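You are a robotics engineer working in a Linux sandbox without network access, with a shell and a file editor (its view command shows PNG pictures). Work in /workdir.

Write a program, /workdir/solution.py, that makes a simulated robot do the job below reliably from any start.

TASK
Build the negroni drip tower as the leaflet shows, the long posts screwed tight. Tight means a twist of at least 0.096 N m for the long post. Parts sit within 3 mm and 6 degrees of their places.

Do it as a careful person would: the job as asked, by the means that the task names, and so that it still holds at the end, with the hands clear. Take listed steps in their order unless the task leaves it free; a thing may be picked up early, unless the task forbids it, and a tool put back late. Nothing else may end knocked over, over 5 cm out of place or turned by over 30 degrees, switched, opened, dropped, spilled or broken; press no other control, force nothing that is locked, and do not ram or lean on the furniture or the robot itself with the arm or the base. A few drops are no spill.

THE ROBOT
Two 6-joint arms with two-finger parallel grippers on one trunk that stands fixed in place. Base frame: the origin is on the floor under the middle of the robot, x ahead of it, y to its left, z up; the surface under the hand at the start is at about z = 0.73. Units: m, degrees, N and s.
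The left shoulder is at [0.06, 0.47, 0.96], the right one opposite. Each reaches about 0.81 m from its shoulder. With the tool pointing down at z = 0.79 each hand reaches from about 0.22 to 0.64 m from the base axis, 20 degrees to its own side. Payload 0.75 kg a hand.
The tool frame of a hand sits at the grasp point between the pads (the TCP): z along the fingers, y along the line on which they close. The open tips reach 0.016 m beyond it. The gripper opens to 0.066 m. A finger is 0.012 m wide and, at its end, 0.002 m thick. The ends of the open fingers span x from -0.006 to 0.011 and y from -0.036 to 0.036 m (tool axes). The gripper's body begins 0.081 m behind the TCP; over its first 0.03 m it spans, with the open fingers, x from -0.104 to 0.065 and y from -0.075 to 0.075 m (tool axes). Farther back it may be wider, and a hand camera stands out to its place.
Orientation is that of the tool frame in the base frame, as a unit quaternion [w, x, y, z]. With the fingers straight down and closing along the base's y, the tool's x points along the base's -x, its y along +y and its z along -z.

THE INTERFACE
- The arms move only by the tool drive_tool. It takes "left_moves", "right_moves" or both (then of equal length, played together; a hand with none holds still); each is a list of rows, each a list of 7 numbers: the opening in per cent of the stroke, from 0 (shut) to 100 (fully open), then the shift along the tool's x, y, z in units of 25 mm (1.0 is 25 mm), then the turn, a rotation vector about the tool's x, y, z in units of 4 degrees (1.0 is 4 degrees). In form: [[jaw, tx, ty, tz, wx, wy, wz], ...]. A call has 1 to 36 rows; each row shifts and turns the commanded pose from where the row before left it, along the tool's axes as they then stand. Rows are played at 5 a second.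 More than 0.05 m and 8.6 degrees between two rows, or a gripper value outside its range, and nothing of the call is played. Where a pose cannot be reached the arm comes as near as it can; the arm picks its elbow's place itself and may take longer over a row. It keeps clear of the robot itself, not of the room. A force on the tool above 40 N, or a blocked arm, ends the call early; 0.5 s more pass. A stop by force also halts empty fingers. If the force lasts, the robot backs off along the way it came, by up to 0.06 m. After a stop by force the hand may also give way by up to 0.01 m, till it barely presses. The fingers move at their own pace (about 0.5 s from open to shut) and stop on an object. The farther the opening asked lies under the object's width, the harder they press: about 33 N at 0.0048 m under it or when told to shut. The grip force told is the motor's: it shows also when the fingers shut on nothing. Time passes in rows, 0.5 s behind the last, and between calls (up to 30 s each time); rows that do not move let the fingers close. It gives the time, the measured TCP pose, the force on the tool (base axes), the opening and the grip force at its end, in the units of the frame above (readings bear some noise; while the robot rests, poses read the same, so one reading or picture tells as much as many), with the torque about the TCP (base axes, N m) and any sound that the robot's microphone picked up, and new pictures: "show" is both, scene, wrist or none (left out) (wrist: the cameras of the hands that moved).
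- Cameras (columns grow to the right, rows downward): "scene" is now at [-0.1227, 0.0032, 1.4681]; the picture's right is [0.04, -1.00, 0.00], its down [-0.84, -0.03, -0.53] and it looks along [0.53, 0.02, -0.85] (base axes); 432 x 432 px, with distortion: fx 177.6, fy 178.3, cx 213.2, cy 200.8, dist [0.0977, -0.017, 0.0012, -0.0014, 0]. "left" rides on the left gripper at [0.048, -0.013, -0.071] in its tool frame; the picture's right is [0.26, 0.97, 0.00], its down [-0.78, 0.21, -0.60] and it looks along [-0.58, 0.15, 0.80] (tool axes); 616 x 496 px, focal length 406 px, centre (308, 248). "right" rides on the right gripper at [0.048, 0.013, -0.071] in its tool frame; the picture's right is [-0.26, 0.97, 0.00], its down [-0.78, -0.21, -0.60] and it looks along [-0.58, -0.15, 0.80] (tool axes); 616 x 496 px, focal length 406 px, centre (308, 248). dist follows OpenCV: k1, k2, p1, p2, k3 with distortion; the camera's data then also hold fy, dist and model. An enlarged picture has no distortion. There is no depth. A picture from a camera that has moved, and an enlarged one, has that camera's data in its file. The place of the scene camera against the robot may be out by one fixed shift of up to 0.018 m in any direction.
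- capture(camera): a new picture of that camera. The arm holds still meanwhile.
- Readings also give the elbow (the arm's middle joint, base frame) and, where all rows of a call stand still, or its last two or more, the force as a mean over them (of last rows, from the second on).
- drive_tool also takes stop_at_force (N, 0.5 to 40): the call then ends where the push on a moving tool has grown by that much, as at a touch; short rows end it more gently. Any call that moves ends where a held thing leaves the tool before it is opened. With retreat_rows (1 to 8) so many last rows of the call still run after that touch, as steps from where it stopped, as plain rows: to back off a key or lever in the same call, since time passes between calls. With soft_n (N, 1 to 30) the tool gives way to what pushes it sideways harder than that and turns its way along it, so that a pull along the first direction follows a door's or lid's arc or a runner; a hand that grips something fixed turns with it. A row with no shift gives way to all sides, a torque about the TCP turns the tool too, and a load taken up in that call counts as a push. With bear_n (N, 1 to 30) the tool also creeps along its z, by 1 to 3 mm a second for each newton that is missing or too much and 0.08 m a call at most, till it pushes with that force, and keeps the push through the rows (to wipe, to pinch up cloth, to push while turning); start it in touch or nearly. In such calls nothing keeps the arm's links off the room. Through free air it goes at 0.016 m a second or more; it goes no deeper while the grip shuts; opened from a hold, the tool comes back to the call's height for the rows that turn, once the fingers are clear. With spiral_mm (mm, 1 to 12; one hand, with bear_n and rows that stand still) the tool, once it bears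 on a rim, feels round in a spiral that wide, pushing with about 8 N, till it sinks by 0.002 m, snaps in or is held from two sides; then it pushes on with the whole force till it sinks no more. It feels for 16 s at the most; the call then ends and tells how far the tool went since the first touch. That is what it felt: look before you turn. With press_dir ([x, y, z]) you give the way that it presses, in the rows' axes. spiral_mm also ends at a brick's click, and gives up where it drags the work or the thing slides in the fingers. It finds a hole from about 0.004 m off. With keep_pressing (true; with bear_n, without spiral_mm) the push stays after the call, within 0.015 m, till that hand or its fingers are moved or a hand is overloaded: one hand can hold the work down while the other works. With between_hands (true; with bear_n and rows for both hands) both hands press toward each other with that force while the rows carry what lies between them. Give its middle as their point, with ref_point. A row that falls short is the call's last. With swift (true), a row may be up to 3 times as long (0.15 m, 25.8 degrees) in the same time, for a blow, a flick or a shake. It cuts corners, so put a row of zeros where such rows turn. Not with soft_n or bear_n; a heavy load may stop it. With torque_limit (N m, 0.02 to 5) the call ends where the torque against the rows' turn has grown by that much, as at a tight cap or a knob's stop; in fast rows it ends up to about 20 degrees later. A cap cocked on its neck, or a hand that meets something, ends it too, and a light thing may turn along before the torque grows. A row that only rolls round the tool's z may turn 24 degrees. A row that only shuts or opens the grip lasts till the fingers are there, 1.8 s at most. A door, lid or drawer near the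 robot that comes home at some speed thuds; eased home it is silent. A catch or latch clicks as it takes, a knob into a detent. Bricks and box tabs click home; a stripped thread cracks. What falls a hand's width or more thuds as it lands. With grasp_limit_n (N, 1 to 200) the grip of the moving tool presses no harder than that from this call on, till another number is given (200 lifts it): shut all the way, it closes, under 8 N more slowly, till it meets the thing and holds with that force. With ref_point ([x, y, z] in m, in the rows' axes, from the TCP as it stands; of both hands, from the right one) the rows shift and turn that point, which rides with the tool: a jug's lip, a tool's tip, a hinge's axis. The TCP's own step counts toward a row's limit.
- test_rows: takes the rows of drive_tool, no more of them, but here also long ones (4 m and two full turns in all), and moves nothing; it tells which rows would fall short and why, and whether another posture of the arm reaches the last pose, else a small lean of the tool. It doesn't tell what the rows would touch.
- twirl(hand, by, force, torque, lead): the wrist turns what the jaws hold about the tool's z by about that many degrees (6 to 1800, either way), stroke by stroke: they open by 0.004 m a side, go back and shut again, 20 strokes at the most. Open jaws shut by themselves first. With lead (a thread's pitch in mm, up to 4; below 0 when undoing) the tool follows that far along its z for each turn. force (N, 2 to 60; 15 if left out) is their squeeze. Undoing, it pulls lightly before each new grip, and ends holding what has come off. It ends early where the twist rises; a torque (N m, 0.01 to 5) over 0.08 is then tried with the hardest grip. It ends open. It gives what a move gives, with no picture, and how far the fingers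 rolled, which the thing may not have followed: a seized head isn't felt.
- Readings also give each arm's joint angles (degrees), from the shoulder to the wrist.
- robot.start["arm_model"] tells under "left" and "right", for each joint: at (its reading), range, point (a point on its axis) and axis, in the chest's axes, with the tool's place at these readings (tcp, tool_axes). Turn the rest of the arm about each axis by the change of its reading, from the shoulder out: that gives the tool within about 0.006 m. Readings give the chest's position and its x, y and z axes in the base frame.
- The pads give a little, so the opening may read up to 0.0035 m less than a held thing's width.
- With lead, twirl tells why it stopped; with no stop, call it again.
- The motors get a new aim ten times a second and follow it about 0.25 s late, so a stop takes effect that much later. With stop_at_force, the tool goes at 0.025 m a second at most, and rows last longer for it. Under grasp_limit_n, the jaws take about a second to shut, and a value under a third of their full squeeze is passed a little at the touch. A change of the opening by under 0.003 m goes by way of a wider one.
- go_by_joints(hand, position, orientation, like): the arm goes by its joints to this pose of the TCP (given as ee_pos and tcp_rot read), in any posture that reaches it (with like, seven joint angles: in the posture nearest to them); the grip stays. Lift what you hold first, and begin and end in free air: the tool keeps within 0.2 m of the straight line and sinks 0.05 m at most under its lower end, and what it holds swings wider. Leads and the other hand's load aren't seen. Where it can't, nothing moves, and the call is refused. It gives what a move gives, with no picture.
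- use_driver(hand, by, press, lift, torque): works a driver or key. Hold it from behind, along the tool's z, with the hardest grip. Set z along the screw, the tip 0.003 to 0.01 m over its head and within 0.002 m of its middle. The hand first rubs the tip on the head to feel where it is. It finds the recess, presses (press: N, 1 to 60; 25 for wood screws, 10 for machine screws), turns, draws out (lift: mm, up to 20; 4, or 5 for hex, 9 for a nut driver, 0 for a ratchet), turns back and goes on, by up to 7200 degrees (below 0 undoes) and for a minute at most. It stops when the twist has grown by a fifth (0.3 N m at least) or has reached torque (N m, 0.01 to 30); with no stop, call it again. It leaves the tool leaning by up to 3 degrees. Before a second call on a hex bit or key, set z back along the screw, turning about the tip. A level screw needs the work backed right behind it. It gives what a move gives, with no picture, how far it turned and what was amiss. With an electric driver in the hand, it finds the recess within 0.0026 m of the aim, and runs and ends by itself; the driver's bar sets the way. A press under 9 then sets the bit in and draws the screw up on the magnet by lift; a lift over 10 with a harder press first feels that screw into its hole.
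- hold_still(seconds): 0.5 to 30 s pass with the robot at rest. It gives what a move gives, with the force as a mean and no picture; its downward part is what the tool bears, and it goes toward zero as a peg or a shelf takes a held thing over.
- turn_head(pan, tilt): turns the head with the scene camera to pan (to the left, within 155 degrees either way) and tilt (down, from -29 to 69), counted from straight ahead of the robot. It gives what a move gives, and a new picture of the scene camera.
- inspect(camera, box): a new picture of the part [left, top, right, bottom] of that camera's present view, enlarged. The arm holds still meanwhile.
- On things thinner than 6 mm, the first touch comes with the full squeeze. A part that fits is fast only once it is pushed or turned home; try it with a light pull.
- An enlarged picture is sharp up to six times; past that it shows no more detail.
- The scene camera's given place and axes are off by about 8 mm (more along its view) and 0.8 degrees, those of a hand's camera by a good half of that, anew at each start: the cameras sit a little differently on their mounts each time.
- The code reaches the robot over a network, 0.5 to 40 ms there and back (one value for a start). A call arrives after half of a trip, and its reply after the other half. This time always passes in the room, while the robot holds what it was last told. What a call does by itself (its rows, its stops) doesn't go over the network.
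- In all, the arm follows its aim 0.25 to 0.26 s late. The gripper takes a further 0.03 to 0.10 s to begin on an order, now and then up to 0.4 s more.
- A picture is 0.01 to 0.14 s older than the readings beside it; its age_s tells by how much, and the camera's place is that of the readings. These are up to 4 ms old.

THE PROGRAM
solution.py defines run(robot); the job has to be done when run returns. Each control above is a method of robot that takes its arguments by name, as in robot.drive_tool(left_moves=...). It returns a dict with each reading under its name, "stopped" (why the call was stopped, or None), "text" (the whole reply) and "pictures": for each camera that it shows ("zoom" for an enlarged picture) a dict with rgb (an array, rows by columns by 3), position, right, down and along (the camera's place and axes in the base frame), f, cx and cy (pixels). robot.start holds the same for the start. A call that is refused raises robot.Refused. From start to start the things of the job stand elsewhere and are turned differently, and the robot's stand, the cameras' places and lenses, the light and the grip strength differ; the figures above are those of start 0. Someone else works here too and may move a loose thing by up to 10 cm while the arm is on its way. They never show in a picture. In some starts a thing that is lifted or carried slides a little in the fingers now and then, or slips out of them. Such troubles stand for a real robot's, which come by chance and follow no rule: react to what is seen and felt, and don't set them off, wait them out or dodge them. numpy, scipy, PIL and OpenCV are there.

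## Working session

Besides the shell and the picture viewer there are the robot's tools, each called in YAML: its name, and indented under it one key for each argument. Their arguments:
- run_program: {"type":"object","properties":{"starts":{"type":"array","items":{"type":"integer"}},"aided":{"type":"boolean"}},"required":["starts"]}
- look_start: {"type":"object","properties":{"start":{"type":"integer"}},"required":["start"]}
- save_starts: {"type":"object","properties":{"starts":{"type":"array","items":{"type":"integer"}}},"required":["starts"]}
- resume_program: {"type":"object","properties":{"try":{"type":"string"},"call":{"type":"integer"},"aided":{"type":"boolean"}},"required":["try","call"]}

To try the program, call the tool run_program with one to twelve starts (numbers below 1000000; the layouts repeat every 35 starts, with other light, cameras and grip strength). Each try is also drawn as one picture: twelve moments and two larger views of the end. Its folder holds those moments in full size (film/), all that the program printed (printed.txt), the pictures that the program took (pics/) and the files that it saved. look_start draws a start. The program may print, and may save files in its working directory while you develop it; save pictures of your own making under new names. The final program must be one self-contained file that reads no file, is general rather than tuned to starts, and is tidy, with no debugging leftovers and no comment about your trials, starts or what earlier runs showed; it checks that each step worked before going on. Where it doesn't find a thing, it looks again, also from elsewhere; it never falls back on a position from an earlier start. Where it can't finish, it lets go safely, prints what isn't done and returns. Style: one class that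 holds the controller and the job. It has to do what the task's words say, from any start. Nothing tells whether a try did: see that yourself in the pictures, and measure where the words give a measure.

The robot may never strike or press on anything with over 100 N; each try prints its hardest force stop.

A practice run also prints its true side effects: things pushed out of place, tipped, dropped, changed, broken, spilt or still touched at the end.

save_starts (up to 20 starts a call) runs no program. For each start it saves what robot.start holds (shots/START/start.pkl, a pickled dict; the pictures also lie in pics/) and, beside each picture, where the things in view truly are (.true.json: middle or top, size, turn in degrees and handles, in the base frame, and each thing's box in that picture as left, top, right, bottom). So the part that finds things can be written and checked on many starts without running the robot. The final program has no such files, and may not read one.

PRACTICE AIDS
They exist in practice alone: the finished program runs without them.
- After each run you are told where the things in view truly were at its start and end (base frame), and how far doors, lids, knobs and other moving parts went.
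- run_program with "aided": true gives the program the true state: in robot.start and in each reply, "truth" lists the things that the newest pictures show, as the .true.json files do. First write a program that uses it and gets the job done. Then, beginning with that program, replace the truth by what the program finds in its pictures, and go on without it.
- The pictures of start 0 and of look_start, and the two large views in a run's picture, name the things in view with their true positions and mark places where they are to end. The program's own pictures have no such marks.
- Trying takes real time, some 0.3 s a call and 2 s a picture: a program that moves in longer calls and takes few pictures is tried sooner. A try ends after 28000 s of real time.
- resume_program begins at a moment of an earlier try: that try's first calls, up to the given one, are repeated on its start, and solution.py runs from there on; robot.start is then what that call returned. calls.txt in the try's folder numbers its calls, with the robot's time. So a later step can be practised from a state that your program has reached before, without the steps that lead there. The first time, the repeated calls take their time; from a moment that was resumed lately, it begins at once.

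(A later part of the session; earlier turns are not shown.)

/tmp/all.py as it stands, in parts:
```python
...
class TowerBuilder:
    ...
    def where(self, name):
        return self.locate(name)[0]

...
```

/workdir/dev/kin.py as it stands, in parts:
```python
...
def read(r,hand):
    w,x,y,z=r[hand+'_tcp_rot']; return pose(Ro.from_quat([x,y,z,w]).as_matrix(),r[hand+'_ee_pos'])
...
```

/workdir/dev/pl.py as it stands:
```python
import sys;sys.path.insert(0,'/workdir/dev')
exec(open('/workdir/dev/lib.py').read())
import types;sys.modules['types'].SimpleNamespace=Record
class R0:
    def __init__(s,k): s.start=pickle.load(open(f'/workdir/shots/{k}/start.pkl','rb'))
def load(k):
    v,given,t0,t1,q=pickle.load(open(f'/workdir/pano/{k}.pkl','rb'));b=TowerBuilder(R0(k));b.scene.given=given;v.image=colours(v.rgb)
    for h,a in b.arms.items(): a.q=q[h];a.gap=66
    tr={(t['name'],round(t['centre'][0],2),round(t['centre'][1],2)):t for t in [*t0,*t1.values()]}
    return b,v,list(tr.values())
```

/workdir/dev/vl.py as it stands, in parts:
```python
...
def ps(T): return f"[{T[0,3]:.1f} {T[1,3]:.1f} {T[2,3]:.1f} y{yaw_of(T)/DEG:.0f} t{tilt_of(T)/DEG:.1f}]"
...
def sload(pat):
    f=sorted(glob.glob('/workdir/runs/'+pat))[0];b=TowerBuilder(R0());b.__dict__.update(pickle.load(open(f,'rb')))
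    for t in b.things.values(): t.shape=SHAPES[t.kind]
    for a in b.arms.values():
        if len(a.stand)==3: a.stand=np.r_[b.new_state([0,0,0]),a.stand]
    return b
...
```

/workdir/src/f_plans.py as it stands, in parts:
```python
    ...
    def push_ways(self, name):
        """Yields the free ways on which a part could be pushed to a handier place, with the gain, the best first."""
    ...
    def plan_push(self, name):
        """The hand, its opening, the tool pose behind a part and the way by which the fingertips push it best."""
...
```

```bash
cd /workdir && cat src/f_plans.py
```

```text
    # ------------------------------------------------------------ planning ahead

    def seat_of(self, name):
        """A part's goal in the tower. The valve's knob has to face the label, and the shelves lie along the base."""
        x, z, depth = SEATS[name]
        yaws = [90 * self.label_side] if name == "valve" else range(0, 360, 15 if self.things[name].shape.round else 180)
        return Record(parent="base", depth=depth,
                      frames=[self.where("base") @ shift(x, 0, z) @ turn(2, yaw * DEG) for yaw in yaws])

    def waiting(self):
        """The parts that are not in the tower yet, in the leaflet's order."""
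        return [name for name in SEATS if self.things[name].parent != "base"]

    def cost_later(self, name, start):
        """How hard a part's step will be from this pose, with the tower at its site and built up to that step."""
        state, waiting = self.saved(), self.waiting()
        if self.site is not None:
            self.put("base", self.site, np.zeros(6))
        for earlier in waiting[:waiting.index(name)]:
            self.put(earlier, shift(SEATS[earlier][0], 0, SEATS[earlier][1]), np.zeros(6), "base")
        plan = self.plan_move(name, start, self.seat_of(name))
        self.restore(state)
        return plan.cost if plan else np.inf

    def over_post(self, hand, base, x):
        """The tool pose at which a hand grips the long post at x from above, at the start of a stroke."""
        q = self.joints_at(hand, shift(*apply(base, (x, 0, SCREWED_HOME + 115))) @ turn(1, np.pi))
        return self.locate_tool(hand, np.append(q[:5], -SIDE[hand] * STROKE / 2))[0]

    def screwing_hand(self, base, x):
        """How awkward it is to screw in the post at x, and the better hand for it."""
        options = []
        for hand in SIDE:
            tool = self.over_post(hand, base, x)
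            if norm((tool[:3, 3] - apply(base, (x, 0, 0)))[:2]) < 1:
                options.append((self.strain(hand, tool @ turn(2, STROKE / 2), LIFT)[0], hand))
        return min(options, default=(np.inf, None))

    def swept_by(self, start, end):
        """The room that the base takes up on a straight way between two poses."""
        outline = SHAPES["base"].body.points * (1, 1, 8)
        return hull(np.vstack([apply(start, outline), apply(end, outline)]))

    def clouds(self, names):
        return {name: surround([cloud(apply(self.where(name), self.things[name].shape.points))]) for name in names}

    def in_the_way(self, site, clouds):
        """Those of the things that would come too near the base on its way to a site, or there."""
        base = self.where("base")
        bodies = self.swept_by(base, base), self.swept_by(base, site), self.swept_by(site, site)
        gaps = {name: [body_gaps(body, np.eye(4), around)[0] for body in bodies] for name, around in clouds.items()}
        return [name for name, (now, on_the_way, there) in gaps.items()
                if on_the_way < min(now - 1, 11) or there < min(14, now + 14 * (norm(site - base).max() > 1))]

    def choose_site(self):
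        """Chooses where to drag the base, so that the arms reach all of the tower and few parts have to make room."""
        base, options = self.where("base"), []
        fixed = [name for name in self.known() if name in (*FIXTURES, *SHELVES, *RACKED)]
        fixed, loose = self.clouds(fixed), self.clouds(self.known(but=["base", *fixed]))
        for x, y in [base[:2, 3], *itertools.product(range(260, 530, 14), range(-200, 220, 14))]:
            site = pose(base[:3, :3], (x, y, base[2, 3]))
            cost = sum(self.screwing_hand(site, hole)[0] for hole in (-SPAN, SPAN))
            if cost < np.inf and self.over_table(apply(site, SHAPES["base"].body.points)).min() > 6:
                if not self.in_the_way(site, fixed):
                    cost += sum((max(0, from_shoulder(hand, site[:3, 3])[0] - 540) / 45) ** 2 for hand in SIDE)
                    options.append((cost + 1.2 * len(self.in_the_way(site, loose)) + (norm(site - base).max() > 1), site))
        best, tried = (np.inf, None), []
        for cost, self.site in sorted(options, key=lambda option: option[0]):
            if cost < best[0] and len(tried) < 25 and all(norm(self.site - other).max() > 18 for other in tried):
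                tried.append(self.site)
                for name in ("pale shelf", "dark shelf", *RACKED):
                    if cost < best[0]:
                        cost += min(self.cost_later(name, self.where(name)), 25) / (1 if name in SHELVES else 3)
                best = min(best, (cost, self.site), key=lambda option: option[0])
        self.site = best[1]
        if self.site is None:
            raise Failure("there is no place for the tower within reach")

    def rate_spots(self, name, spots):
        """How unhandy places on the table are for a part, and how much room it would have there."""
        form, base = self.things[name].shape, self.where("base")
        site = base if self.site is None else self.site
        bodies = [(self.things[other].shape.body, inverse(self.where(other))) for other in self.known(but=[name])]
        bodies.append((self.swept_by(base, site), np.eye(4)))
        probes = spots[:, None] + UP * np.array([8, 22, 45, 75])[:, None]
        room = np.min([(apply(back, probes) @ body.planes[:, :3].T + body.planes[:, 3]).max(2).min(1)
                       for body, back in bodies], axis=0) - norm(form.points[:, :2]).max()
        reaches = [from_shoulder(hand, spots)[0] for hand in SIDE if from_shoulder(hand, self.where(name)[:3, 3])[0] < 770]
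        shortfalls = ((45 - room) / 18, (200 - norm(spots - site[:3, 3])) / 60, (110 - self.over_table(spots)) / 45,
                      (PLATE_FRONT + 90 - spots[:, 0]) / 30)
        return (np.min([np.square((reach - 430) / 90) for reach in reaches or [0 * room]], axis=0)
                + np.square(np.maximum(shortfalls, 0)).sum(0)), room

    def free_spots(self, name):
        """Places on the table where a part could wait, the handiest first."""
        spots = np.array(list(itertools.product(range(240, 660, 12), range(-640, 600, 12), [TABLE])))
        (costs, room), chosen = self.rate_spots(name, spots), []
        for k in np.argsort(costs):
            if room[k] > 14 and len(chosen) < 24 and all(norm(spots[k] - spots[other]) > 55 for other in chosen):
                if self.over_table(spots[k]) > self.things[name].shape.radius + 15:
                    chosen.append(k)
        return spots[chosen]

    def plan_relocation(self, name):
        """The cost and the goal of the best move to a spot from which the part's own step is possible."""
        form, now = self.things[name].shape, self.where(name)
        upright = tilt_of(now) < 15 * DEG
        best = np.inf, None
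        for tilt in [0] if upright else [0, *(tilt for tilt in form.leanings if tilt < 2.2)]:
            any_yaw = form.round and tilt == 0 and name != "valve"
            for count, spot in enumerate(self.free_spots(name)):
                if best[0] < 6 + 2 * count:
                    return best
                frames = [shift(*spot) @ resting(form, tilt, yaw * DEG) for yaw in range(0, 360, 15)]
                if not self.plan_move(name, now, Record(parent=None, depth=0, frames=frames)):
                    continue
                for choice in [frames] if any_yaw else [[frame] for frame in frames[::3]]:
                    goal = Record(parent=None, depth=0, frames=choice)
                    plan = self.plan_move(name, now, goal)
                    if plan and plan.cost < best[0]:
                        best = min(best, (plan.cost + self.cost_later(name, choice[0]), goal), key=lambda option: option[0])
        return best

    def push_ways(self, name):
        """Yields the free ways on which a part could be pushed to a handier place, with the gain, the best first."""
        form, now = self.things[name].shape, self.where(name)
        middle = apply(now, form.centre) * (1, 1, 0) + TABLE * UP
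        gaps = {other: self.nearness(name, now, [other]) for other in self.known(but=[name])}
        ways = np.array([length * turn(2, angle * DEG)[:3, 0] for angle in range(0, 360, 15) for length in (35, 70, 110)])
        gains = self.rate_spots(name, middle[None])[0] - self.rate_spots(name, middle + ways)[0]
        for k in np.argsort(-gains):
            frames = [shift(*ways[k] * part) @ now for part in np.linspace(0.1, 1, 6)]
            if gains[k] > 0.3 and self.over_table(middle + 1.5 * ways[k]) > min(form.radius + 20, self.over_table(middle)):
                if all(self.nearness(name, frame, [other]) > min(gap, 6) - 2.5
                       for other, gap in gaps.items() if gap < 120 for frame in frames):
                    yield gains[k], ways[k]

    def plan_push(self, name):
        """The hand, its opening, the tool pose behind a part and the way by which the fingertips push it best."""
        form, now, best = self.things[name].shape, self.where(name), None
        points, own = apply(now, form.points), self.clouds([name])[name]
        foot = apply(now, form.centre) * (1, 1, 0) + UP * points[:, 2].min()
        around = {hand: self.surroundings(hand, but=[name], parked=True) for hand in SIDE}
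        for gain, way in itertools.islice(self.push_ways(name), 24):
            ahead = unit(way)
            for hand, swing, lean, roll in itertools.product(SIDE, range(-60, 61, 30), (0, 15, 30, 38, 45), (0, 180)):
                tool = (shift(*foot + UP * (4 + 5 * np.sin(lean * DEG))) @ turn(2, from_shoulder(hand, foot)[1] + swing * DEG)
                        @ turn(1, np.pi - lean * DEG) @ turn(2, roll * DEG) @ shift(-PAD_X, 0, -PAD_TIP))
                cost = (lean / 28) ** 2 + 6 * max(0.3 - tool[:3, 2] @ ahead, 0) + 2 * abs(tool[:3, 1] @ ahead) - gain
                if best and cost >= best.cost or tool[:3, 2] @ ahead < -0.3 or self.strain(hand, tool, LIFT)[1] is None:
                    continue
                jaw = min(0.45 * np.ptp(points @ np.cross(ahead, UP)), 30) * (abs(tool[:3, 1] @ ahead) < 0.4)
                back = next(back for back in range(12, 200, 3) if min(
                    body_gaps(finger, shift(*-back * ahead) @ tool @ shift(y=side * jaw / 2), own)[0]
                    for finger, side in zip(FINGERS, (-1, 1))) > 4)
                tool = shift(*-back * ahead) @ tool
                stops = [self.strain(hand, shift(*way * part) @ tool, LIFT) for part in (0, 0.5, 1)]
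                cost += sum(strain for strain, _ in stops) / 3
                if cost < (best.cost if best else np.inf) and min(body_gaps(body, tool, own)[0] for body in HAND) > 8:
                    cost += sum(self.crowding(hand, readings, jaw, around[hand]) for _, readings in stops) / 3
                    if cost < (best.cost if best else np.inf):
                        best = Record(cost=cost, hand=hand, jaw=jaw, tool=tool, way=way)
        return best

    def resting_on(self, name):
        """The waiting parts that stand on this one."""
        bottoms = {other: apply(self.where(other), self.things[other].shape.points)[:, 2].min() for other in self.waiting()}
        return [other for other, bottom in bottoms.items()
                if bottom > bottoms[name] + 7 and self.nearness(other, self.where(other), [name]) < 3.5]
```

```bash
cd /workdir && cat src/g_job.py src/z_run.py; cat dev/hooks.py dev/j1.py
```

```text
    # ------------------------------------------------------------ the job

    def place(self, name, goal):
        """Sets a held thing into its goal and lets go of it. Gives the view after that."""
        hand = self.things[name].parent
        seat = self.hover(name, goal)
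        for attempt in range(7):
            aside = 1.6 * (attempt > 1) * np.array([np.cos(2.4 * attempt), np.sin(2.4 * attempt)])
            swing = (8 if self.things[name].shape.round else 0.8) * DEG * (attempt > 0 or name not in ON_VALVE)
            height = self.lower(name, goal, seat, aside, swing)
            if height < (3 if goal.parent else 4):
                if not goal.parent:
                    seat[:2, 3] = self.where(name)[:2, 3]
                self.release(hand, goal.parent, seat)
                return self.hand_view(hand)
            self.slide(hand, shift(z=goal.depth + 16 - height) @ self.where(hand), free=False)
        raise Failure(f"the {name} does not go into its place")

    def set_aside(self, name, goal):
        """Sets a held thing on the table and makes sure how it lies."""
        view = self.place(name, goal)
        self.doubt(name, [1 * DEG, 1 * DEG, 4 * DEG, 2, 2, 0.3])
        if (self.study(view, [name])[name] or 0.0) < 0.7 or tilt_of(self.where(name)) > 15 * DEG:
            self.examine(name)
        if self.things[name].lost:
            self.miss(name)

    def relocate(self, name, worth=np.inf):
        """Moves a part to a free spot, if that and its step from there cost less than this. Gives whether it did."""
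        for other in self.resting_on(name):
            self.relocate(other)
        cost, goal = self.plan_relocation(name)
        if cost >= worth:
            return False
        plan = self.plan_move(name, self.where(name), goal)
        self.pick(name, plan)
        self.set_aside(name, goal)
        return True

    def push(self, name):
        """Pushes a part that cannot be gripped to a handier place. Gives whether there was a way to."""
        plan, before = self.plan_push(name), self.where(name)
        if plan:
            self.park(OTHER[plan.hand])
            self.arms[plan.hand].jaw = plan.jaw
            self.travel(plan.hand, self.joints_at(plan.hand, plan.tool @ shift(z=-BACK)))
            self.look_before(plan.hand, name)
            tool = shift(*(self.where(name) - before)[:3, 3] * (1, 1, 0)) @ plan.tool
            self.slide(plan.hand, tool, pace=8)
            self.settle(plan.hand, tool, tolerance=1.0, tries=2)
            self.slide(plan.hand, shift(*plan.way) @ tool, pace=4, free=False)
            self.put(name, shift(*plan.way) @ self.where(name), np.zeros(6))
            self.slide(plan.hand, self.where(plan.hand) @ shift(z=-BACK), free=False)
            self.lose(name)
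            self.survey()
        return plan is not None

    def free_up(self, name):
        """Moves away the nearest loose neighbour that can be moved. Gives whether there was one."""
        loose = [other for other in self.waiting() if other not in (name, *SHELVES, *RACKED)]
        gaps = {other: self.nearness(name, self.where(name), [other]) for other in loose}
        return any(self.relocate(other) for other in sorted(loose, key=gaps.get) if gaps[other] < 70)

    def plan_hook(self):
        """The hand, and its tool pose against the base's position, that drags the base to its site most easily."""
        base, best = self.where("base"), (np.inf, None, None)
        for hand in SIDE:
            around = self.surroundings(hand, but=["base"], parked=True)
            bearing = from_shoulder(hand, base[:3, 3])[1]
            for lean, swing, roll in itertools.product((0, 10, 20, 30, 38, 45), (0, -15, 15, -30, 30), (0, 90, -90, 180)):
                if lean <= (45, 10, 25)[abs(roll) // 90] and (lean or not swing) and (abs(roll) != 90 or not lean):
                    hook = (turn(2, bearing + swing * DEG) @ shift(z=RECESS + 5 * np.sin(lean * DEG))
                            @ turn(1, np.pi - lean * DEG) @ turn(2, roll * DEG) @ shift(-PAD_X, 0, -PAD_TIP))
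                    stops = [self.strain(hand, shift(*between(base, self.site, part)[:3, 3]) @ hook, LIFT)
                             for part in np.linspace(0, 1, 5)]
                    cost = (lean / 28) ** 2 + sum(strain for strain, _ in stops) / 3
                    if cost < best[0]:
                        cost += sum(self.crowding(hand, readings, 52, around) for _, readings in stops) / 3
                        best = min(best, (cost, hand, hook), key=lambda option: option[0])
        if best[1] is None:
            raise Failure("the base cannot be dragged")
        return best[1:]

    def drag(self):
        """Spreads the fingers in the base's recess and pulls the base to its site."""
        hand, hook = self.plan_hook()
        arm = self.arms[hand]

        def tool(height):
            return shift(*self.where("base")[:3, 3] + height * UP) @ hook

        self.park(OTHER[hand])
        arm.jaw = 40
        self.travel(hand, self.joints_at(hand, tool(45)))
        self.look_before(hand, "base")
        self.slide(hand, tool(12), pace=6)
        self.settle(hand, tool(11), tolerance=1.2)
        aim = tool(-3)
        self.slide(hand, aim, pace=3, free=False)
        self.set_jaw(hand, OPEN)
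        start, share = self.where(hand)[:3, 3], 1.0
        way = self.site[:3, 3] - self.where("base")[:3, 3]
        for _ in range(4 if arm.gap < 60 else 0):
            rest = (start + way - self.where(hand)[:3, 3]) * (1, 1, 0)
            if norm(rest) > 4:
                aim, last = shift(*share * rest) @ aim, aim
                self.follow(hand, self.line(hand, last, aim, 8), free=False)
                share = 0.8
        self.follow(hand, [arm.q], free=False)
        moved = (self.where(hand)[:3, 3] - start) * (1, 1, 0)
        self.put("base", shift(*moved) @ self.where("base"), [0, 0, 6 * DEG, 4, 4, 0])
        self.set_jaw(hand, 40)
        self.slide(hand, shift(z=55) @ self.where(hand), free=False)
        view = self.look_at(self.where("base")[None, :3, 3], lambda way: way[2], "base", 290)
        if (self.observe(view, ["base"])["base"] or 0.0) < 0.42:
            self.miss("base")

    def bring_base(self):
        """Brings the base to where both arms can work on it, moving aside what is in its way."""
        self.choose_site()
        for _ in range(3):
            if norm(self.site[:3, 3] - self.where("base")[:3, 3]) > 12:
                for name in self.in_the_way(self.site, self.clouds(self.waiting())):
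                    if not (self.relocate(name) or self.free_up(name) and self.relocate(name)):
                        raise Failure(f"the {name} cannot be moved out of the base's way")
                self.drag()
        self.site = self.where("base")

    def look_ahead(self, names):
        """Moves those of the parts that the growing tower would put out of reach. Gives those still awkward."""
        awkward = []
        for name in [name for name in self.waiting() if name in names]:
            cost = self.cost_later(name, self.where(name))
            if cost > AWKWARD and name not in (*SHELVES, *RACKED) and not self.relocate(name, worth=cost - 6):
                awkward += [name] if cost == np.inf else []
        return awkward

    def misfit(self, name):
        """How far a part is from its seat; 1 is as much as will do."""
        x, z, _ = SEATS[name]
        error = inverse(self.where("base") @ shift(x, 0, z)) @ self.where(name)
        yaw = (wrap(yaw_of(error) - 90 * DEG * self.label_side) if name == "valve"
               else 0 if self.things[name].shape.round else wrap(yaw_of(error), np.pi))
        loose = 3 if self.things[name].kind == "long post" else 1
        return max(norm(error[:2, 3]) / 2.5, abs(error[2, 3]) / 2.5 / loose, tilt_of(error) / (4 * DEG) / loose,
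                   abs(yaw) / (4 * DEG))

    def check_seat(self, name, view=None):
        """Makes sure that a part sits in its seat, with a new look where the given view leaves a doubt."""
        thing, (x, z, _) = self.things[name], SEATS[name]
        yaw = yaw_of(inverse(self.where("base")) @ self.where(name))
        seat = shift(x, 0, z) @ turn(2, yaw if thing.shape.round else yaw - wrap(yaw, np.pi))
        spin = 4 * DEG if name == "valve" else 0
        for _ in range(2):
            self.put(name, seat, [1.5 * DEG, 1.5 * DEG, spin, 0.8, 0.8, 2.0], "base")
            if view is None:
                facing = self.where(name)[:3, 0] * (name == "valve")
                view = self.look_at(apply(self.where(name), thing.shape.inside[:12]),
                                    lambda way: 0.3 * way @ facing - abs(way[2] - 0.7), name)
            seen, view = (self.check_tower(view)[name] or 0.0) >= 0.42, None
            if seen and self.misfit(name) < 1:
                break
        if not seen:
            self.miss(name)
        if self.misfit(name) >= 1 and thing.reseated < 2:
            thing.reseated += 1
            self.put(name, self.where(name), [1 * DEG, 1 * DEG, spin, 1, 1, 1])
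        else:
            self.put(name, seat, [0.3 * DEG, 0.3 * DEG, spin / 2, 0.4, 0.4, 0.2], "base")

    def install(self, name):
        """Takes a part to its seat, after moving what hinders that."""
        for other in self.resting_on(name):
            self.relocate(other)
        for _ in range(6):
            plan = self.plan_move(name, self.where(name), self.seat_of(name))
            if plan:
                self.pick(name, plan)
                return self.check_seat(name, self.place(name, self.seat_of(name)))
            if not (self.relocate(name) or self.push(name) or self.free_up(name)):
                break
        raise Failure(f"there is no way to bring the {name} to its place")

    def roll(self, hand, angle, pace, **options):
        """Turns the wrist, clockwise seen from above and sinking a little. Gives the twist that it then bears."""
        arm = self.arms[hand]
        angles = np.linspace(0, angle, int(abs(angle) / pace) + 2)[1:]
        self.drive(hand, [shift(z=-0.4 * part) @ arm.command @ turn(2, part) for part in angles], **options)
        return -arm.torque @ arm.read[:3, 2]

    def screw_in(self, name):
        """Turns a long post in strokes till it is snug, then on till the pads slip with well over the twist asked for."""
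        x = SEATS[name][0]
        hand = self.screwing_hand(self.where("base"), x)[1]
        if hand is None:
            raise Failure(f"the {name} is out of reach")
        arm, snug = self.arms[hand], False

        def height_left():
            self.doubt(name, [0.4 * DEG, 0.4 * DEG, 0, 0.2, 0.2, 1.5], pivot=(x, 0, RECESS))
            self.doubt("base", [0, 0, 1 * DEG, 1, 1, 0])
            self.check_tower(self.hand_view(hand))
            return self.grasp_of(name)[2, 3] - SCREWED_HOME

        self.park(OTHER[hand])
        arm.jaw = 38
        self.travel(hand, self.joints_at(hand, self.over_post(hand, self.where("base"), x) @ shift(z=-BACK)))
        for count in range(16):
            height_left()
            tool = self.over_post(hand, self.where("base"), x)
            if count == 0:
                self.slide(hand, tool, pace=8)
            self.settle(hand, tool, tolerance=0.9, tries=3)
            self.set_jaw(hand, 0)
            if arm.gap < 14:
                self.miss(name)
            if snug:
                twist = np.mean([self.roll(hand, 10 * DEG, 12 * DEG) for _ in range(3)])
                snug = twist > 0.7 * SNUG
            else:
                self.roll(hand, STROKE, 15 * DEG, torque_limit=SNUG)
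                twist, snug = 0.0, not arm.exact
            if arm.gap < 14:
                raise Failure(f"the {name} has left the fingers")
            self.set_jaw(hand, 38)
            if not arm.exact:
                self.renew_command(hand)
            if twist > TIGHT and height_left() < 2.5:
                self.put(name, shift(x, 0, SCREWED_HOME), [0.1 * DEG, 0.1 * DEG, 0, 0.15, 0.15, 0.15], "base")
                self.things[name].tight = True
                self.slide(hand, self.where(hand) @ shift(z=-BACK), free=False)
                return
            self.roll(hand, -SIDE[hand] * arm.q[5] - STROKE / 2, 23 * DEG)
        raise Failure(f"the {name} does not get tight")

    def undone(self):
        return [name for name in SEATS if self.things[name].parent != "base"
                or self.things[name].kind == "long post" and not self.things[name].tight]

    def work(self):
        """Takes stock, and does all that is still to do."""
        self.survey()
        if self.label_side is None:
            self.find_label()
        for name in self.waiting()[:1]:
            if self.misfit(name) < 2.5:
                self.check_seat(name)
        if len(self.waiting()) == len(SEATS):
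            self.bring_base()
        self.site, awkward = self.where("base"), self.waiting()
        while self.undone():
            name = self.undone()[0]
            awkward = self.look_ahead(awkward)
            if name in self.waiting():
                self.install(name)
            else:
                self.screw_in(name)

    def put_down(self, name):
        """Sets a held thing down on the table, upright if it can be."""
        form, hand = self.things[name].shape, self.things[name].parent
        around, grasp = self.surroundings(hand), inverse(self.grasp_of(name))
        for tilt in (0, *form.leanings):
            for spot in self.free_spots(name):
                frames = [shift(*spot) @ resting(form, tilt, yaw * DEG) for yaw in range(0, 360, 15)]
                goal = Record(parent=None, depth=0, frames=frames)
                if self.plan_place(hand, self.arms[hand].width, grasp, goal, around)[0] < 30:
                    return self.set_aside(name, goal)
        raise Failure(f"there is no place to put the {name} down")

    def withdraw(self):
        """After a trouble: sees what the hands still hold, sets it down and gets them clear."""
        self.take(self.robot.hold_still(seconds=0.5))
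        for hand, arm in self.arms.items():
            if arm.held and arm.gap < arm.width - 6:
                self.lose(arm.held)
                arm.held = None
            if np.abs(arm.q - PARKED).max() > 4 * DEG:
                self.renew_command(hand)
                if not arm.held:
                    self.set_jaw(hand, arm.gap + (12 if arm.gap < arm.jaw + 3 else 16))
                tool = self.where(hand)
                away = shift(z=LIFT) @ tool if arm.held else tool @ shift(z=-BACK)
                if self.gaps(hand, arm.q, arm.gap, self.surroundings(hand), self.load(hand)).min() < 10:
                    self.slide(hand, away, pace=7, free=False)
            if arm.held:
                self.put_down(arm.held)
            self.park(hand)

    def build(self):
        """Does the job, taking stock anew after each trouble."""
        trouble = None
        for _ in range(MOST_TROUBLES):
            try:
                if trouble:
                    self.withdraw()
                self.work()
                self.withdraw()
                print("The tower is built.")
                return
            except (Failure, self.robot.Refused) as error:
                trouble = error
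        try:
            self.withdraw()
        except (Failure, self.robot.Refused) as error:
            print("The hands are not clear:", error)
        print(f"Not done: {', '.join(self.undone())} ({trouble})")


def run(robot):
    TowerBuilder(robot).build()


# ======== dev hooks
import pickle,time,traceback,os
cv2.setNumThreads(1);MOST_TROUBLES=5
np.set_printoptions(precision=2,suppress=True,linewidth=220)
KIND={'tower base':'base','copper funnel':'funnel','infusion chamber':'chamber','peel basket':'basket','drip spreader':'spreader','drip valve':'valve','reservoir lid':'lid'}
LOG=open('log.txt','w')
def say(*a):
    print(*a,file=LOG,flush=True)
class Spy:
    def __init__(s,r):
        s.r=r;s.start=r.start;s.Refused=r.Refused;s.n=0;s.last=r.start;s.truth=[];s.note(r.start);s.pics=0
    def note(s,rep):
        for t in rep.get('truth') or ():
            t=dict(t,kind=KIND.get(t['name'],t['name']),c=1e3*np.array(t['centre']),n=s.n)
            twin=t['kind'] in('finial','long post','short post')
            old=[o for o in s.truth if o['kind']==t['kind']]
            if twin and len(old)==2: old=[min(old,key=lambda o:(o['n']==s.n,norm(o['c']-t['c'])>3,o['n'],norm(o['c']-t['c'])))]
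            elif twin: old=[o for o in old if norm(o['c']-t['c'])<3]
            s.truth=[o for o in s.truth if not any(o is x for x in old)]+[t]
    def __getattr__(s,k):
        f=getattr(s.r,k)
        def g(**kw):
            rep=f(**kw);s.n+=1;s.last=rep;s.pics+=bool(rep.get('pictures'))
            extra=[l for l in rep['text'].split('\n') if not l.startswith(('left_','right_','chest','head','time_s'))]
            if rep.get('stopped') or any(w in ' '.join(extra) for w in('sound','heard','short','thud','crack')): say('  CALL',s.n,k,'|',rep.get('stopped'),'|',' | '.join(extra)[:400])
            s.note(rep)
            return rep
        return g
def draw(b,view,names,gamma=.7,zoom=1):
    im=cv2.resize((255*(view.rgb/255.)**gamma).astype(np.uint8),None,fx=zoom,fy=zoom,interpolation=cv2.INTER_CUBIC)
    for n in names:
        o=b.outline(view,n)
        if len(o.points)==0: continue
        for u,bd in zip(b.trace(view,o).pixels,o.looks): cv2.circle(im,tuple(((u+.5)*zoom*16-8).astype(int)),11,[(0,255,255),(255,0,255),(255,255,0)][bd],-1,cv2.LINE_AA,4)
    return im
def calstr(b):
    return '\n'.join(f"{h} off {b.mean[a.offsets]/DEG} stand {b.mean[a.stand[:2]]/DEG} {b.mean[a.stand[3:]]} mount {b.mean[a.mount[:3]]/DEG} {b.mean[a.mount[3:]]}" for h,a in b.arms.items())+f"\nscene {b.mean[b.scene.mount[:3]]/DEG} {b.mean[b.scene.mount[3:]]}"
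def ps(T): return f"[{T[0,3]:.1f} {T[1,3]:.1f} {T[2,3]:.1f} y{yaw_of(T)/DEG:.0f} t{tilt_of(T)/DEG:.1f}]"
def middle(b,n):
    f=b.things[n].shape;return apply(b.where(n),f.centre*(0,0,1) if f.round else f.centre)
def versus(b,n):
    c=middle(b,n);ts=[t for t in b.robot.truth if t['kind']==b.things[n].kind]
    if not ts: return f'{n} {ps(b.where(n))}'
    t=min(ts,key=lambda t:norm(t['c']-c));y=f" dyaw{wrap(yaw_of(b.where(n))-t['yaw']*DEG,np.pi)/DEG:.1f}" if n=='valve' or not b.things[n].shape.round else ''
    return f"{n} {np.round(c).astype(int)} err{np.round(c-t['c']).astype(int)} t{tilt_of(b.where(n))/DEG:.0f}/{t['tilt']}{y}"+(' (old)' if t['n']<b.robot.n-1 else '')+(' LOST' if b.things[n].lost else '')
def snapshot(b,tag):
    os.makedirs('st',exist_ok=True)
    d={k:v for k,v in b.__dict__.items() if k not in('robot','things')}
    d['things']={n:Record(**{k:v for k,v in t.__dict__.items() if k!='shape'}) for n,t in b.things.items()}
    pickle.dump(d,open(f'st/{b.robot.n:04d}_{tag}.pkl','wb'))
def reload(b,path):
    import glob;path=glob.glob('/workdir/runs/'+path)[0];b.robot.n=int(os.path.basename(path)[:4])
    d=pickle.load(open(path,'rb'));b.__dict__.update(d)
    for t in b.things.values(): t.shape=SHAPES[t.kind]
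class Dev(TowerBuilder):
    def observe(s,view,names,*a,**k):
        old={n:s.where(n) for n in names}
        r=super().observe(view,names,*a,**k);seen=[n for n in r if r[n] is not None]
        if seen:
            say('  see',s.robot.n,view.camera,' '.join(f"{n.replace(' ','')[:10]}:{r[n]:.2f}/{norm(s.where(n)[:3,3]-old[n][:3,3]):.1f}" for n in seen))
        return r
    def follow(s,hand,path,free=True):
        super().follow(hand,path,free);a=s.arms[hand];T=links(hand,path[-1])[-1]
        say('  go',s.robot.n,hand[0],len(path),'q',np.round(path[-1]/DEG).astype(int),'err',a.read[:3,3]-T[:3,3],'%.2f'%(norm(rotation_between(a.read,T))/DEG),'F',a.force,'gap %.1f'%a.gap)
    def keep(s,view,tag=''):
        os.makedirs('vw',exist_ok=True);m,c,t=s.saved()
        pickle.dump((Record(camera=view.camera,png=cv2.imencode('.jpg',view.rgb[...,::-1],[1,97,cv2.IMWRITE_JPEG_SAMPLING_FACTOR,0x111111])[1],jpg=True,f=view.f,centre=view.centre),m,c.astype(np.float32),{n:Record(**{k:v for k,v in x.__dict__.items() if k!='shape'}) for n,x in t.items()},s.arms,Record(mount=s.scene.mount,given=s.scene.given),s.table_rays),open(f'vw/{s.robot.n:04d}{tag}.pkl','wb'))
    def drive(s,hand,commands,**k):
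        if getattr(Dev,'pending',None): s.keep_after()
        return super().drive(hand,commands,**k)
    def keep_after(s):
        n,Dev.pending=Dev.pending,None;m,c,t=s.saved()
        pickle.dump((m,{n:Record(**{k:v for k,v in x.__dict__.items() if k!='shape'}) for n,x in t.items()}),open(f'vw/after{n:04d}.pkl','wb'))
    def hand_view(s,hand):
        v=super().hand_view(hand);s.keep(v);Dev.pending=s.robot.n;return v
    def scene_view(s,point):
        if getattr(Dev,'pending',None): s.keep_after()
        x,y,z=apply(inverse(s.locate_camera("scene")[0]),point);v=s.view_of("scene",s.enlarge((x/z,y/z)));s.keep(v);Dev.pending=s.robot.n;return v
    def panorama(s):
        v=super().panorama();s.keep(v,'_pano');Dev.pending=s.robot.n;return v
    def roll(s,hand,angle,pace,**k):
        r=super().roll(hand,angle,pace,**k);say(('  roll' if 0<angle<1 else '  go roll')+' %.0f twist %.3f sq %.0f gap %.1f'%(angle/DEG,r,s.arms[hand].squeeze,s.arms[hand].gap));return r
def traced(name,snap=False):
    f=getattr(TowerBuilder,name)
    def g(s,*a,**k):
        if snap: snapshot(s,name)
        t=time.process_time();args=[x for x in a if isinstance(x,(str,int,float))];ind='' if snap else '  '
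        if snap: say(f'{name}{args} call {s.robot.n} t={s.robot.last.get("time_s")} cpu={t:.0f}')
        try: r=f(s,*a,**k)
        except (Failure,s.robot.Refused) as e:
            if not getattr(e,'told',0): say(f'!! call {s.robot.n} {name}{args}',type(e).__name__,e,[x.name for x in traceback.extract_tb(e.__traceback__) if x.name!='g']);e.told=1
            raise
        if name=='pick': say('  held',a[1].hand,'tilt',round(180-tilt_of(a[1].grasp)/DEG),'gap %.1f cost %.0f'%(s.arms[a[1].hand].gap,a[1].cost))
        elif name=='examine': say('  ex',s.robot.n,versus(s,a[0]))
        elif name=='check_seat': say('  seat',s.robot.n,versus(s,a[0]))
        elif name=='drag': say('  dragged',versus(s,'base'),'site',ps(s.site))
        elif name=='choose_site': say('  site',ps(s.where('base')),ps(s.site))
        elif name=='find_label': say('  label',s.label_side,versus(s,'base'));say(calstr(s))
        elif name=='misfit':
            if .7<r<5: say('  misfit',a[0],'%.2f'%r,ps(inverse(s.where('base')@shift(SEATS[a[0]][0],0,SEATS[a[0]][1]))@s.where(a[0])))
        elif name=='check_grip':
            if r: say('  slid',s.robot.n,a[1],ps(inverse(s.grasp_of(a[1]))))
        elif name=='twist_post':
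            if r: say('  twist %.3f'%r,ps(s.where('base')))
        elif name=='lower': say('  lower',s.robot.n,a[0],'%.1f'%r)
        elif name=='find_all': say('  find_all',s.robot.n,'missing',s.missing())
        return r
    setattr(Dev,name,g)
for _n in 'work withdraw relocate push drag install screw_in put_down scan'.split(): traced(_n,True)
for _n in 'check_grip lower pick examine check_seat choose_site find_label misfit find_all'.split(): traced(_n)

def photo(b,tag,point,half=36):
    p=b.robot.capture(camera='scene')['pictures']['scene'];v=b.view_of('scene',p);u=project(v,b.locate_camera('scene')[0],np.array(point,float))
    u=np.clip(u,half,431-half).astype(int);z=b.robot.inspect(camera='scene',box=[int(x) for x in (*(u-half),*(u+half))])['pictures']['zoom']
    cv2.imwrite(f'{tag}.png',z['rgb'][...,::-1]);return b.view_of('scene',z)
def finish(b,t0):
    snapshot(b,'end');say(calstr(b));say('END calls',b.robot.n,'pics',b.robot.pics,'cpu %.0f'%time.process_time(),'wall %.0f'%(time.time()-t0),'undone',b.undone())
    photo(b,'tower',b.where('base')[:3,3]+(0,0,150),62)
    B=[t for t in b.robot.truth if t['kind']=='base']
    if B:
        F=shift(*B[0]['c']-(0,0,13))@turn(2,B[0]['yaw']*DEG);out=[]
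        for t in b.robot.truth:
            ns=[n for n in SEATS if b.things[n].kind==t['kind']]
            if ns:
                e=min((apply(inverse(F),t['c'])-(SEATS[n][0],0,SCREWED_HOME*(t['kind']=='long post') or SEATS[n][1])-b.things[n].shape.centre*(0,0,1) for n in ns),key=norm)
                y=wrap((t['yaw']-B[0]['yaw']-90*(t['kind']=='valve'))*DEG,np.pi)/DEG if t['kind'] in('valve',*SHELVES) else 0
                if norm(e)>1.6 or t['tilt']>1 or abs(y)>1.5: out.append(f"{t['kind']}{np.round(e).astype(int)} t{t['tilt']} y{y:.0f}"+'(old)'*(t['n']<b.robot.n-2))
        say('OFF',out)
def run(robot):
    b=Dev(Spy(robot));t0=time.time()
    try: b.build()
    except Exception: say(traceback.format_exc());print(traceback.format_exc()[-400:])
    finish(b,t0)
```

```bash
cd /workdir && cat dev/s2.py dev/p4.py dev/vl.py dev/ed.py dev/lg.sh; cat dev/x15.py | head -30
```

```text
exec(open('/workdir/dev/pl.py').read())
for k in map(int,sys.argv[1:]):
    b,v,tr=load(k);t=time.time();b.sort_colours(v);b.find_all(v);dt=time.time()-t
    C=lambda n:apply(b.where(n),b.things[n].shape.centre*(0,0,1) if b.things[n].shape.round else b.things[n].shape.centre)
    pairs=[]
    for x in tr:
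        kd=KIND.get(x['name'],x['name']);ns=[n for n in b.known() if b.things[n].kind==kd]
        if ns: n=min(ns,key=lambda n:norm(C(n)-1e3*np.array(x['centre'])));pairs.append((n,C(n),1e3*np.array(x['centre']),x))
    A=np.array([np.r_[p[1][:2],1] for p in pairs]);B=np.array([p[2][:2] for p in pairs]);w=np.ones(len(A))
    for _ in range(9): M=np.linalg.lstsq(A*w[:,None],B*w[:,None],rcond=None)[0];e=norm(A@M-B);w=1/(1+e/2)
    bad=[f"{p[0]}:{d:.0f}mm t{tilt_of(b.where(p[0]))/DEG:.0f}/{p[3]['tilt']}" for p,d in zip(pairs,e) if d>4 or abs(tilt_of(b.where(p[0]))/DEG-p[3]['tilt'])>6]
    print(k,'%.0fs'%dt,'LOST',[n for n in b.things if b.things[n].lost],'BAD',bad,'low',{n:round(float(t.score),2) for n,t in b.things.items() if getattr(t,'score',1)<.5},flush=True)
    cv2.imwrite(f'/tmp/f{k}.png',draw(b,v,b.known())[...,::-1]);pickle.dump((b.saved(),b.table_rays),open(f'/workdir/pano/f{k}.pkl','wb'))
"planner test: parts lying at random places in the state of their own step"
exec(open('/workdir/dev/vl.py').read())
import re
def snaps(run):
    out={}
    for l in open(f'/workdir/runs/{run}/log.txt'):
        m=re.match(r"install\['(.*)'\] call (\d+)",l)
        if m: out.setdefault(m[1],f'{run}/st/{int(m[2]):04d}_install.pkl')
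    return out
def cases(seed,names,count,flip=False):
    rng=np.random.default_rng(seed);runs=['033_start7','033_start8','030_start0','030_start5','030_start6']
    for n in names:
        for k in range(count):
            run=runs[rng.integers(len(runs))];b=sload(snaps(run)[n]);f=b.things[n].shape
            T=[t for t in leanings(f.pieces[0].profile) if (t>2.2)==flip] if f.round else []
            if not T and flip: break
            tilt=T[rng.integers(len(T))] if T else 0
            a,c=b.where(n)[:2,3],b.where('base')[:2,3]
            while True:
                p=a+(c-a)*rng.random()+rng.normal(size=2)*60;F=shift(*p,TABLE)@resting(f,tilt,rng.random()*6.283)
                if b.over_table(apply(F,f.points)).min()>0 and -.5<b.nearness(n,F,b.known(but=[n])) and p[0]>205: break
            b.put(n,F,np.zeros(6));yield b,n,run,F
if __name__=='__main__':
    names=[n for n in SEATS if not n.endswith('2')][int(sys.argv[1])::2]
    for n in names:
        if b:=SHAPES[n.rstrip(' 1')].round: print(n,np.round(np.array(leanings(SHAPES[n.rstrip(' 1')].pieces[0].profile))/DEG))
        out=[]
        for b,n,run,F in cases(1,[n],6):
            t=time.process_time();p=b.plan_move(n,F,b.seat_of(n));r='d%.0f'%p.cost if p else None
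            if not p: c,g=b.plan_relocation(n);r='r%.0f'%c if g else 'X'
            out.append(f"{r}({F[0,3]:.0f},{F[1,3]:.0f} t{tilt_of(F)/DEG:.0f} g{b.nearness(n,F,b.known(but=[n])):.0f} {time.process_time()-t:.0f}s)")
        print('  ',n,*out,flush=True)
import sys;sys.path.insert(0,'/workdir/dev')
exec(open('/workdir/dev/lib.py').read())
class R0:
    def __init__(s): s.start=pickle.load(open('/workdir/shots/0/start.pkl','rb'))
def vload(pat,after=False):
    f=sorted(glob.glob('/workdir/runs/'+pat))[0];v,m,c,t,arms,scene,to=pickle.load(open(f,'rb'))
    b=TowerBuilder(R0());v.rgb=cv2.imdecode(v.png,1);v.rgb=v.rgb[...,::-1].copy() if getattr(v,'jpg',0) else v.rgb;c=c.astype(float);v.image=colours(v.rgb)
    for x in t.values(): x.shape=SHAPES[x.kind]
    b.restore((m,c,t));b.arms=arms;b.scene=scene
    b.table_rays=to;b.label_side=-1
    if after:
        m,t=pickle.load(open(os.path.dirname(f)+'/after'+os.path.basename(f)[:4]+'.pkl','rb'))
        for x in t.values(): x.shape=SHAPES[x.kind]
        b.restore((m,c,t))
    return b,v
import os
def ps(T): return f"[{T[0,3]:.1f} {T[1,3]:.1f} {T[2,3]:.1f} y{yaw_of(T)/DEG:.0f} t{tilt_of(T)/DEG:.1f}]"
def crop(b,v,im,name,half=130,zoom=1):
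    u=project(v,b.locate_camera(v.camera)[0],apply(b.where(name),b.things[name].shape.centre))*zoom
    return cv2.getRectSubPix(im,(2*half,2*half),tuple(map(float,u)))
def sload(pat):
    f=sorted(glob.glob('/workdir/runs/'+pat))[0];b=TowerBuilder(R0());b.__dict__.update(pickle.load(open(f,'rb')))
    for t in b.things.values(): t.shape=SHAPES[t.kind]
    for a in b.arms.values():
        if len(a.stand)==3: a.stand=np.r_[b.new_state([0,0,0]),a.stand]
    return b
def who(b,hand,q,jaw,n=None,load=()):
    R=[];B=b.bodies(hand,q,jaw);B+=[(body,B[2][1]@f) for body,f in load]
    for k,(body,frame) in enumerate(B):
        x,_,z=apply(frame,body.points).T
        R.append((round((z-TABLE).min()),k,'table'));R.append((round(np.maximum(z-PLATE_TOP,x-PLATE_FRONT).min()),k,'plate'))
        for m,c in b.clouds([m for m in b.known(but=[n]) if b.things[m].parent!=hand]).items(): R.append((round(body_gaps(body,frame,c)[0]),k,m))
    return sorted(R)[:2]
def best_grasps(b,n,top=4):
    R=[]
    for hand,grip in itertools.product(SIDE,b.things[n].shape.grips):
        ar=b.surroundings(hand,but=[n],parked=True);jaw=opening_for(grip[0])
        for cost,key,g in b.grasps(n,b.where(n),*grip):
            T=b.where(n)@g;qs=[b.joints_at(hand,F) for F in (T,shift(z=LIFT)@T,T@shift(z=-BACK))];room=min(joint_room(q) for q in qs)/DEG
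            if room>-6 and abs(qs[0][3])<1.3 and T[2,2]<-.2 and abs(T[2,1])<.35:
                G=[b.gaps(hand,q,jaw,ar).min() for q in qs];R.append((min(room+2,min(G)-4),round(room,1),hand,key,np.round(qs[0]/DEG),np.round(G),jaw,qs[int(np.argmin(G))]))
    for r in sorted(R,key=lambda r:-r[0])[:top]: print('  ',*r[1:-1],who(b,r[2],r[-1],r[-2],n))
def sub(f,a,b,n=1):
    f=f if '/' in f else __import__('glob').glob(f'/workdir/src/{f}_*.py')[0]
    s=open(f).read();assert s.count(a)>=1,(f,a);assert n==0 or s.count(a)==1,('many',f,a);open(f,'w').write(s.replace(a,b))
def cut(f,a,b,new):
    "replace from the start of a up to (not including) b"
    f=f if '/' in f else __import__('glob').glob(f'/workdir/src/{f}_*.py')[0]
    s=open(f).read();i=s.index(a);j=s.index(b,i+1) if b else len(s);open(f,'w').write(s[:i]+new+s[j:])
#!/bin/bash
grep -v "^  go\|^  see" /workdir/runs/$1*/log.txt | cut -c1-${2:-170}
def run(robot):
    b=Dev(Spy(robot));reload(b,'030_start6/st/0287_screw_in.pkl')
    name='long post 2';x=SEATS[name][0];hand=b.screwing_hand(b.where('base'),x)[1];arm=b.arms[hand]
    def height_left():
        b.doubt(name,[0.4*DEG,0.4*DEG,0,0.2,0.2,1.5],pivot=(x,0,RECESS));b.doubt('base',[0,0,1*DEG,1,1,0]);b.check_tower(b.hand_view(hand))
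        return b.grasp_of(name)[2,3]-SCREWED_HOME
    def lag(): return rotation_between(arm.read,arm.command)@arm.read[:3,2]/DEG
    def lag6(): return SIDE[hand]*(joints_for(hand,arm.command)[5]/DEG-b.robot.last[hand+'_joint angles'][-1])
    def tw(): return -arm.torque@arm.read[:3,2]
    def grip():
        h=height_left();tool=b.over_post(hand,b.where('base'),x);b.slide(hand,tool,pace=8);b.settle(hand,tool,tolerance=.9,tries=3)
        arm.jaw=0;b.drive(hand,[arm.command]*3,grasp_limit_n=200);say('GRIP h %.1f'%h,ps(b.where('base')),arm.gap,arm.squeeze)
    def back():
        arm.jaw=38;b.drive(hand,[arm.command]*2)
        if not arm.exact: b.renew_command(hand)
        TowerBuilder.roll(b,hand,-SIDE[hand]*arm.q[5]-STROKE/2)
    try:
        b.park(OTHER[hand]);arm.jaw=38
        b.travel(hand,b.joints_at(hand,b.over_post(hand,b.where('base'),x)@shift(z=-BACK)))
        stops=0
        for k in range(9):
            grip()
            if k==0:
                for n in range(13):
                    TowerBuilder.roll(b,hand,23*DEG);say('R lag %.2f %.2f tw %.3f'%(lag(),lag6(),tw()),arm.gap)
            else:
                t0=b.robot.last['time_s'];n=25 if not stops else 5
                try: b.drive(hand,[shift(z=-0.4*p)@arm.command@turn(2,p) for p in np.arange(1,n+1)*12*DEG],torque_limit=0.13);say('FULL',lag(),lag6(),tw())
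                except Failure as e:
                    say('STOP q6',arm.q[5]/DEG,'tw',tw(),arm.gap,ps(b.where(hand)),b.robot.last['time_s']-t0,e);stops+=1
```

```bash
cd /workdir && cp -r src /tmp/src_v6 && export OMP_NUM_THREADS=1 && (python3 dev/s2.py 0 1 2 3 4 5 6 7 8 9 > /tmp/s2a.txt 2>&1 & python3 dev/s2.py 10 11 12 13 14 15 16 17 18 19 > /tmp/s2b.txt 2>&1; wait); cat /tmp/s2a.txt /tmp/s2b.txt
```

```text
0 50s LOST [] BAD ['valve:5mm t0/0', 'reservoir:10mm t0/0'] low {}
1 47s LOST [] BAD ['valve:5mm t0/0', 'reservoir:27mm t91/90'] low {}
2 47s LOST [] BAD ['valve:5mm t0/0', 'reservoir:11mm t0/0'] low {}
3 56s LOST [] BAD ['valve:5mm t0/0', 'reservoir:5mm t4/4'] low {}
4 62s LOST [] BAD ['valve:5mm t0/0'] low {}
5 56s LOST [] BAD ['valve:5mm t0/0'] low {}
6 54s LOST [] BAD ['valve:5mm t0/0'] low {}
7 48s LOST [] BAD ['valve:5mm t0/0'] low {}
8 47s LOST [] BAD ['valve:5mm t0/0'] low {}
9 59s LOST [] BAD ['finial 1:39mm t0/0', 'valve:6mm t65/61'] low {}
10 50s LOST [] BAD ['chamber:5mm t1/0'] low {}
11 47s LOST [] BAD ['valve:5mm t0/0', 'reservoir:6mm t4/4'] low {}
12 48s LOST [] BAD ['valve:6mm t0/0'] low {}
13 54s LOST [] BAD ['valve:6mm t0/0'] low {}
14 60s LOST [] BAD ['valve:5mm t0/0'] low {}
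15 54s LOST [] BAD ['valve:4mm t0/0', 'reservoir:7mm t53/53'] low {}
16 54s LOST [] BAD ['valve:6mm t0/0'] low {}
17 50s LOST [] BAD ['chamber:5mm t1/0', 'valve:4mm t0/0'] low {}
18 47s LOST [] BAD ['valve:5mm t0/0'] low {}
19 56s LOST [] BAD ['valve:5mm t0/0'] low {}
```

```bash
cd /workdir && export OMP_NUM_THREADS=1 && python3 - <<'E'
s=open('dev/p4.py').read()
s=s.replace("""r='r%.0f'%c if g else 'X'""","""r='r%.0f'%c if g else 'X'
            if r=='X':
                pp=b.plan_push(n);r='P%.0f[%.0f,%.0f]'%(pp.cost,*pp.way[:2]) if pp else 'X'""")
open('dev/p4.py','w').write(s)
E
cat > /tmp/t1.py <<'E'
exec(open('/workdir/dev/vl.py').read())
b=sload('033_start9/st/0631_install.pkl');n='finial 2';print(ps(b.where(n)),ps(b.where('base')))
t=time.time();p=b.plan_push(n);print(time.time()-t, p and (p.cost,p.hand,p.jaw,ps(p.tool),p.way))
for g,w in itertools.islice(b.push_ways(n),10): print(g,w)
E
python3 /tmp/t1.py; (timeout 560 python3 dev/p4.py 0 > /tmp/p4a.txt 2>&1 & timeout 560 python3 dev/p4.py 1 > /tmp/p4b.txt 2>&1; wait); cat /tmp/p4a.txt /tmp/p4b.txt
```

```text
[230.7 -71.3 739.0 y148 t91.6] [340.1 30.3 730.0 y98 t0.2]
16.35984778404236 None
8.136320497329125 [ 77.78 -77.78   0.  ]
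7.744407719113728 [ 95.26 -55.     0.  ]
7.194785374784577 [ 55.   -95.26   0.  ]
5.6572097966730865 [ 35.   -60.62   0.  ]
5.491120817931584 [ 49.5 -49.5   0. ]
4.685690977729472 [  28.47 -106.25    0.  ]
4.492648596361663 [ 30.31 -17.5    0.  ]
4.286258549568966 [ 24.75 -24.75   0.  ]
4.246316046915586 [33.81 -9.06  0.  ]
3.822501380414981 [35.  0.  0.]
long post 1 [ 62.  90. 103.]
   long post 1 d11(560,187 t90 g56 0s) d16(548,135 t90 g11 0s) d21(548,118 t90 g28 0s) P12[110,0](400,139 t90 g11 69s) d14(547,149 t103 g7 0s) d20(597,111 t62 g6 0s)
funnel [ 65.  90. 180.]
   funnel d11(469,594 t90 g64 1s) d12(452,138 t90 g88 1s) d18(602,-433 t90 g70 0s) d27(394,183 t90 g18 1s) d30(509,388 t90 g10 1s) d22(474,-154 t90 g20 0s)
chamber [ 73.  90. 180.]
   chamber d14(434,-101 t90 g16 0s) d13(418,-79 t90 g20 0s) d28(488,-58 t73 g12 1s) d9(487,-182 t73 g25 0s) d13(495,-90 t73 g3 0s) d14(416,-128 t90 g37 0s)
spreader [180.]
   spreader d2(435,104 t0 g54 0s) d4(582,109 t0 g-0 0s) d3(538,74 t0 g29 0s) d2(462,-102 t0 g11 0s) d2(407,-244 t0 g24 0s) d2(458,66 t0 g71 0s)
   pale shelf d13(457,164 t0 g19 1s) d12(420,190 t0 g27 1s) d13(462,127 t0 g8 0s) d14(525,136 t0 g2 1s) d12(509,201 t0 g20 0s) d20(522,23 t0 g17 0s)
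valve [ 68.  90. 180.]
   valve d9(249,-171 t90 g98 0s) d11(375,261 t68 g15 0s) d12(289,-446 t90 g91 0s) d8(573,-339 t68 g25 0s) r37(661,-304 t90 g19 31s) d10(577,-344 t68 g29 0s)
lid [147.]
   lid d3(360,-185 t0 g47 0s) d3(455,-379 t0 g30 0s) d3(443,-353 t0 g4 0s) d2(348,-166 t0 g66 0s) d3(373,-392 t0 g44 0s) d3(455,-469 t0 g99 0s)
flask [ 90. 124. 180.]
   flask r25(446,-53 t124 g11 98s) r25(338,-56 t124 g4 27s) r21(486,77 t90 g13 34s) r25(647,124 t124 g0 160s) d9(553,66 t90 g37 0s) X(653,92 t124 g6 23s)
   dark shelf d12(379,209 t0 g-0 1s) d12(412,198 t0 g4 1s) d13(366,276 t0 g6 0s) d25(411,258 t0 g4 1s) d14(309,292 t0 g13 1s) d13(340,227 t0 g13 1s)
basket [ 82. 180.]
   basket d24(422,9 t82 g9 1s) d14(451,68 t82 g47 1s) d15(367,-181 t82 g17 1s) d9(389,-76 t82 g27 0s) d15(398,-122 t82 g47 0s) d7(344,-50 t82 g9 0s)
short post 1 [ 90. 105.]
   short post 1 d12(415,215 t105 g38 0s) P10[-17,30](540,-19 t90 g-0 23s) d15(641,249 t105 g15 0s) d13(545,161 t105 g98 0s) d15(543,101 t105 g77 0s) d24(495,200 t105 g18 0s)
finial 1 [90.]
   finial 1 d24(432,41 t90 g64 0s) P10[-61,-35](591,22 t90 g65 13s) P6[-95,-55](538,10 t90 g74 5s) r37(362,177 t90 g22 74s) d19(543,20 t90 g82 0s) r40(405,143 t90 g29 64s)
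reservoir [ 55.  90. 180.]
   reservoir d5(463,618 t90 g99 0s) d6(423,499 t90 g25 0s) d4(463,460 t55 g3 0s) d11(495,220 t90 g79 0s) d12(469,-194 t90 g43 0s) d15(483,-15 t90 g25 0s)
```

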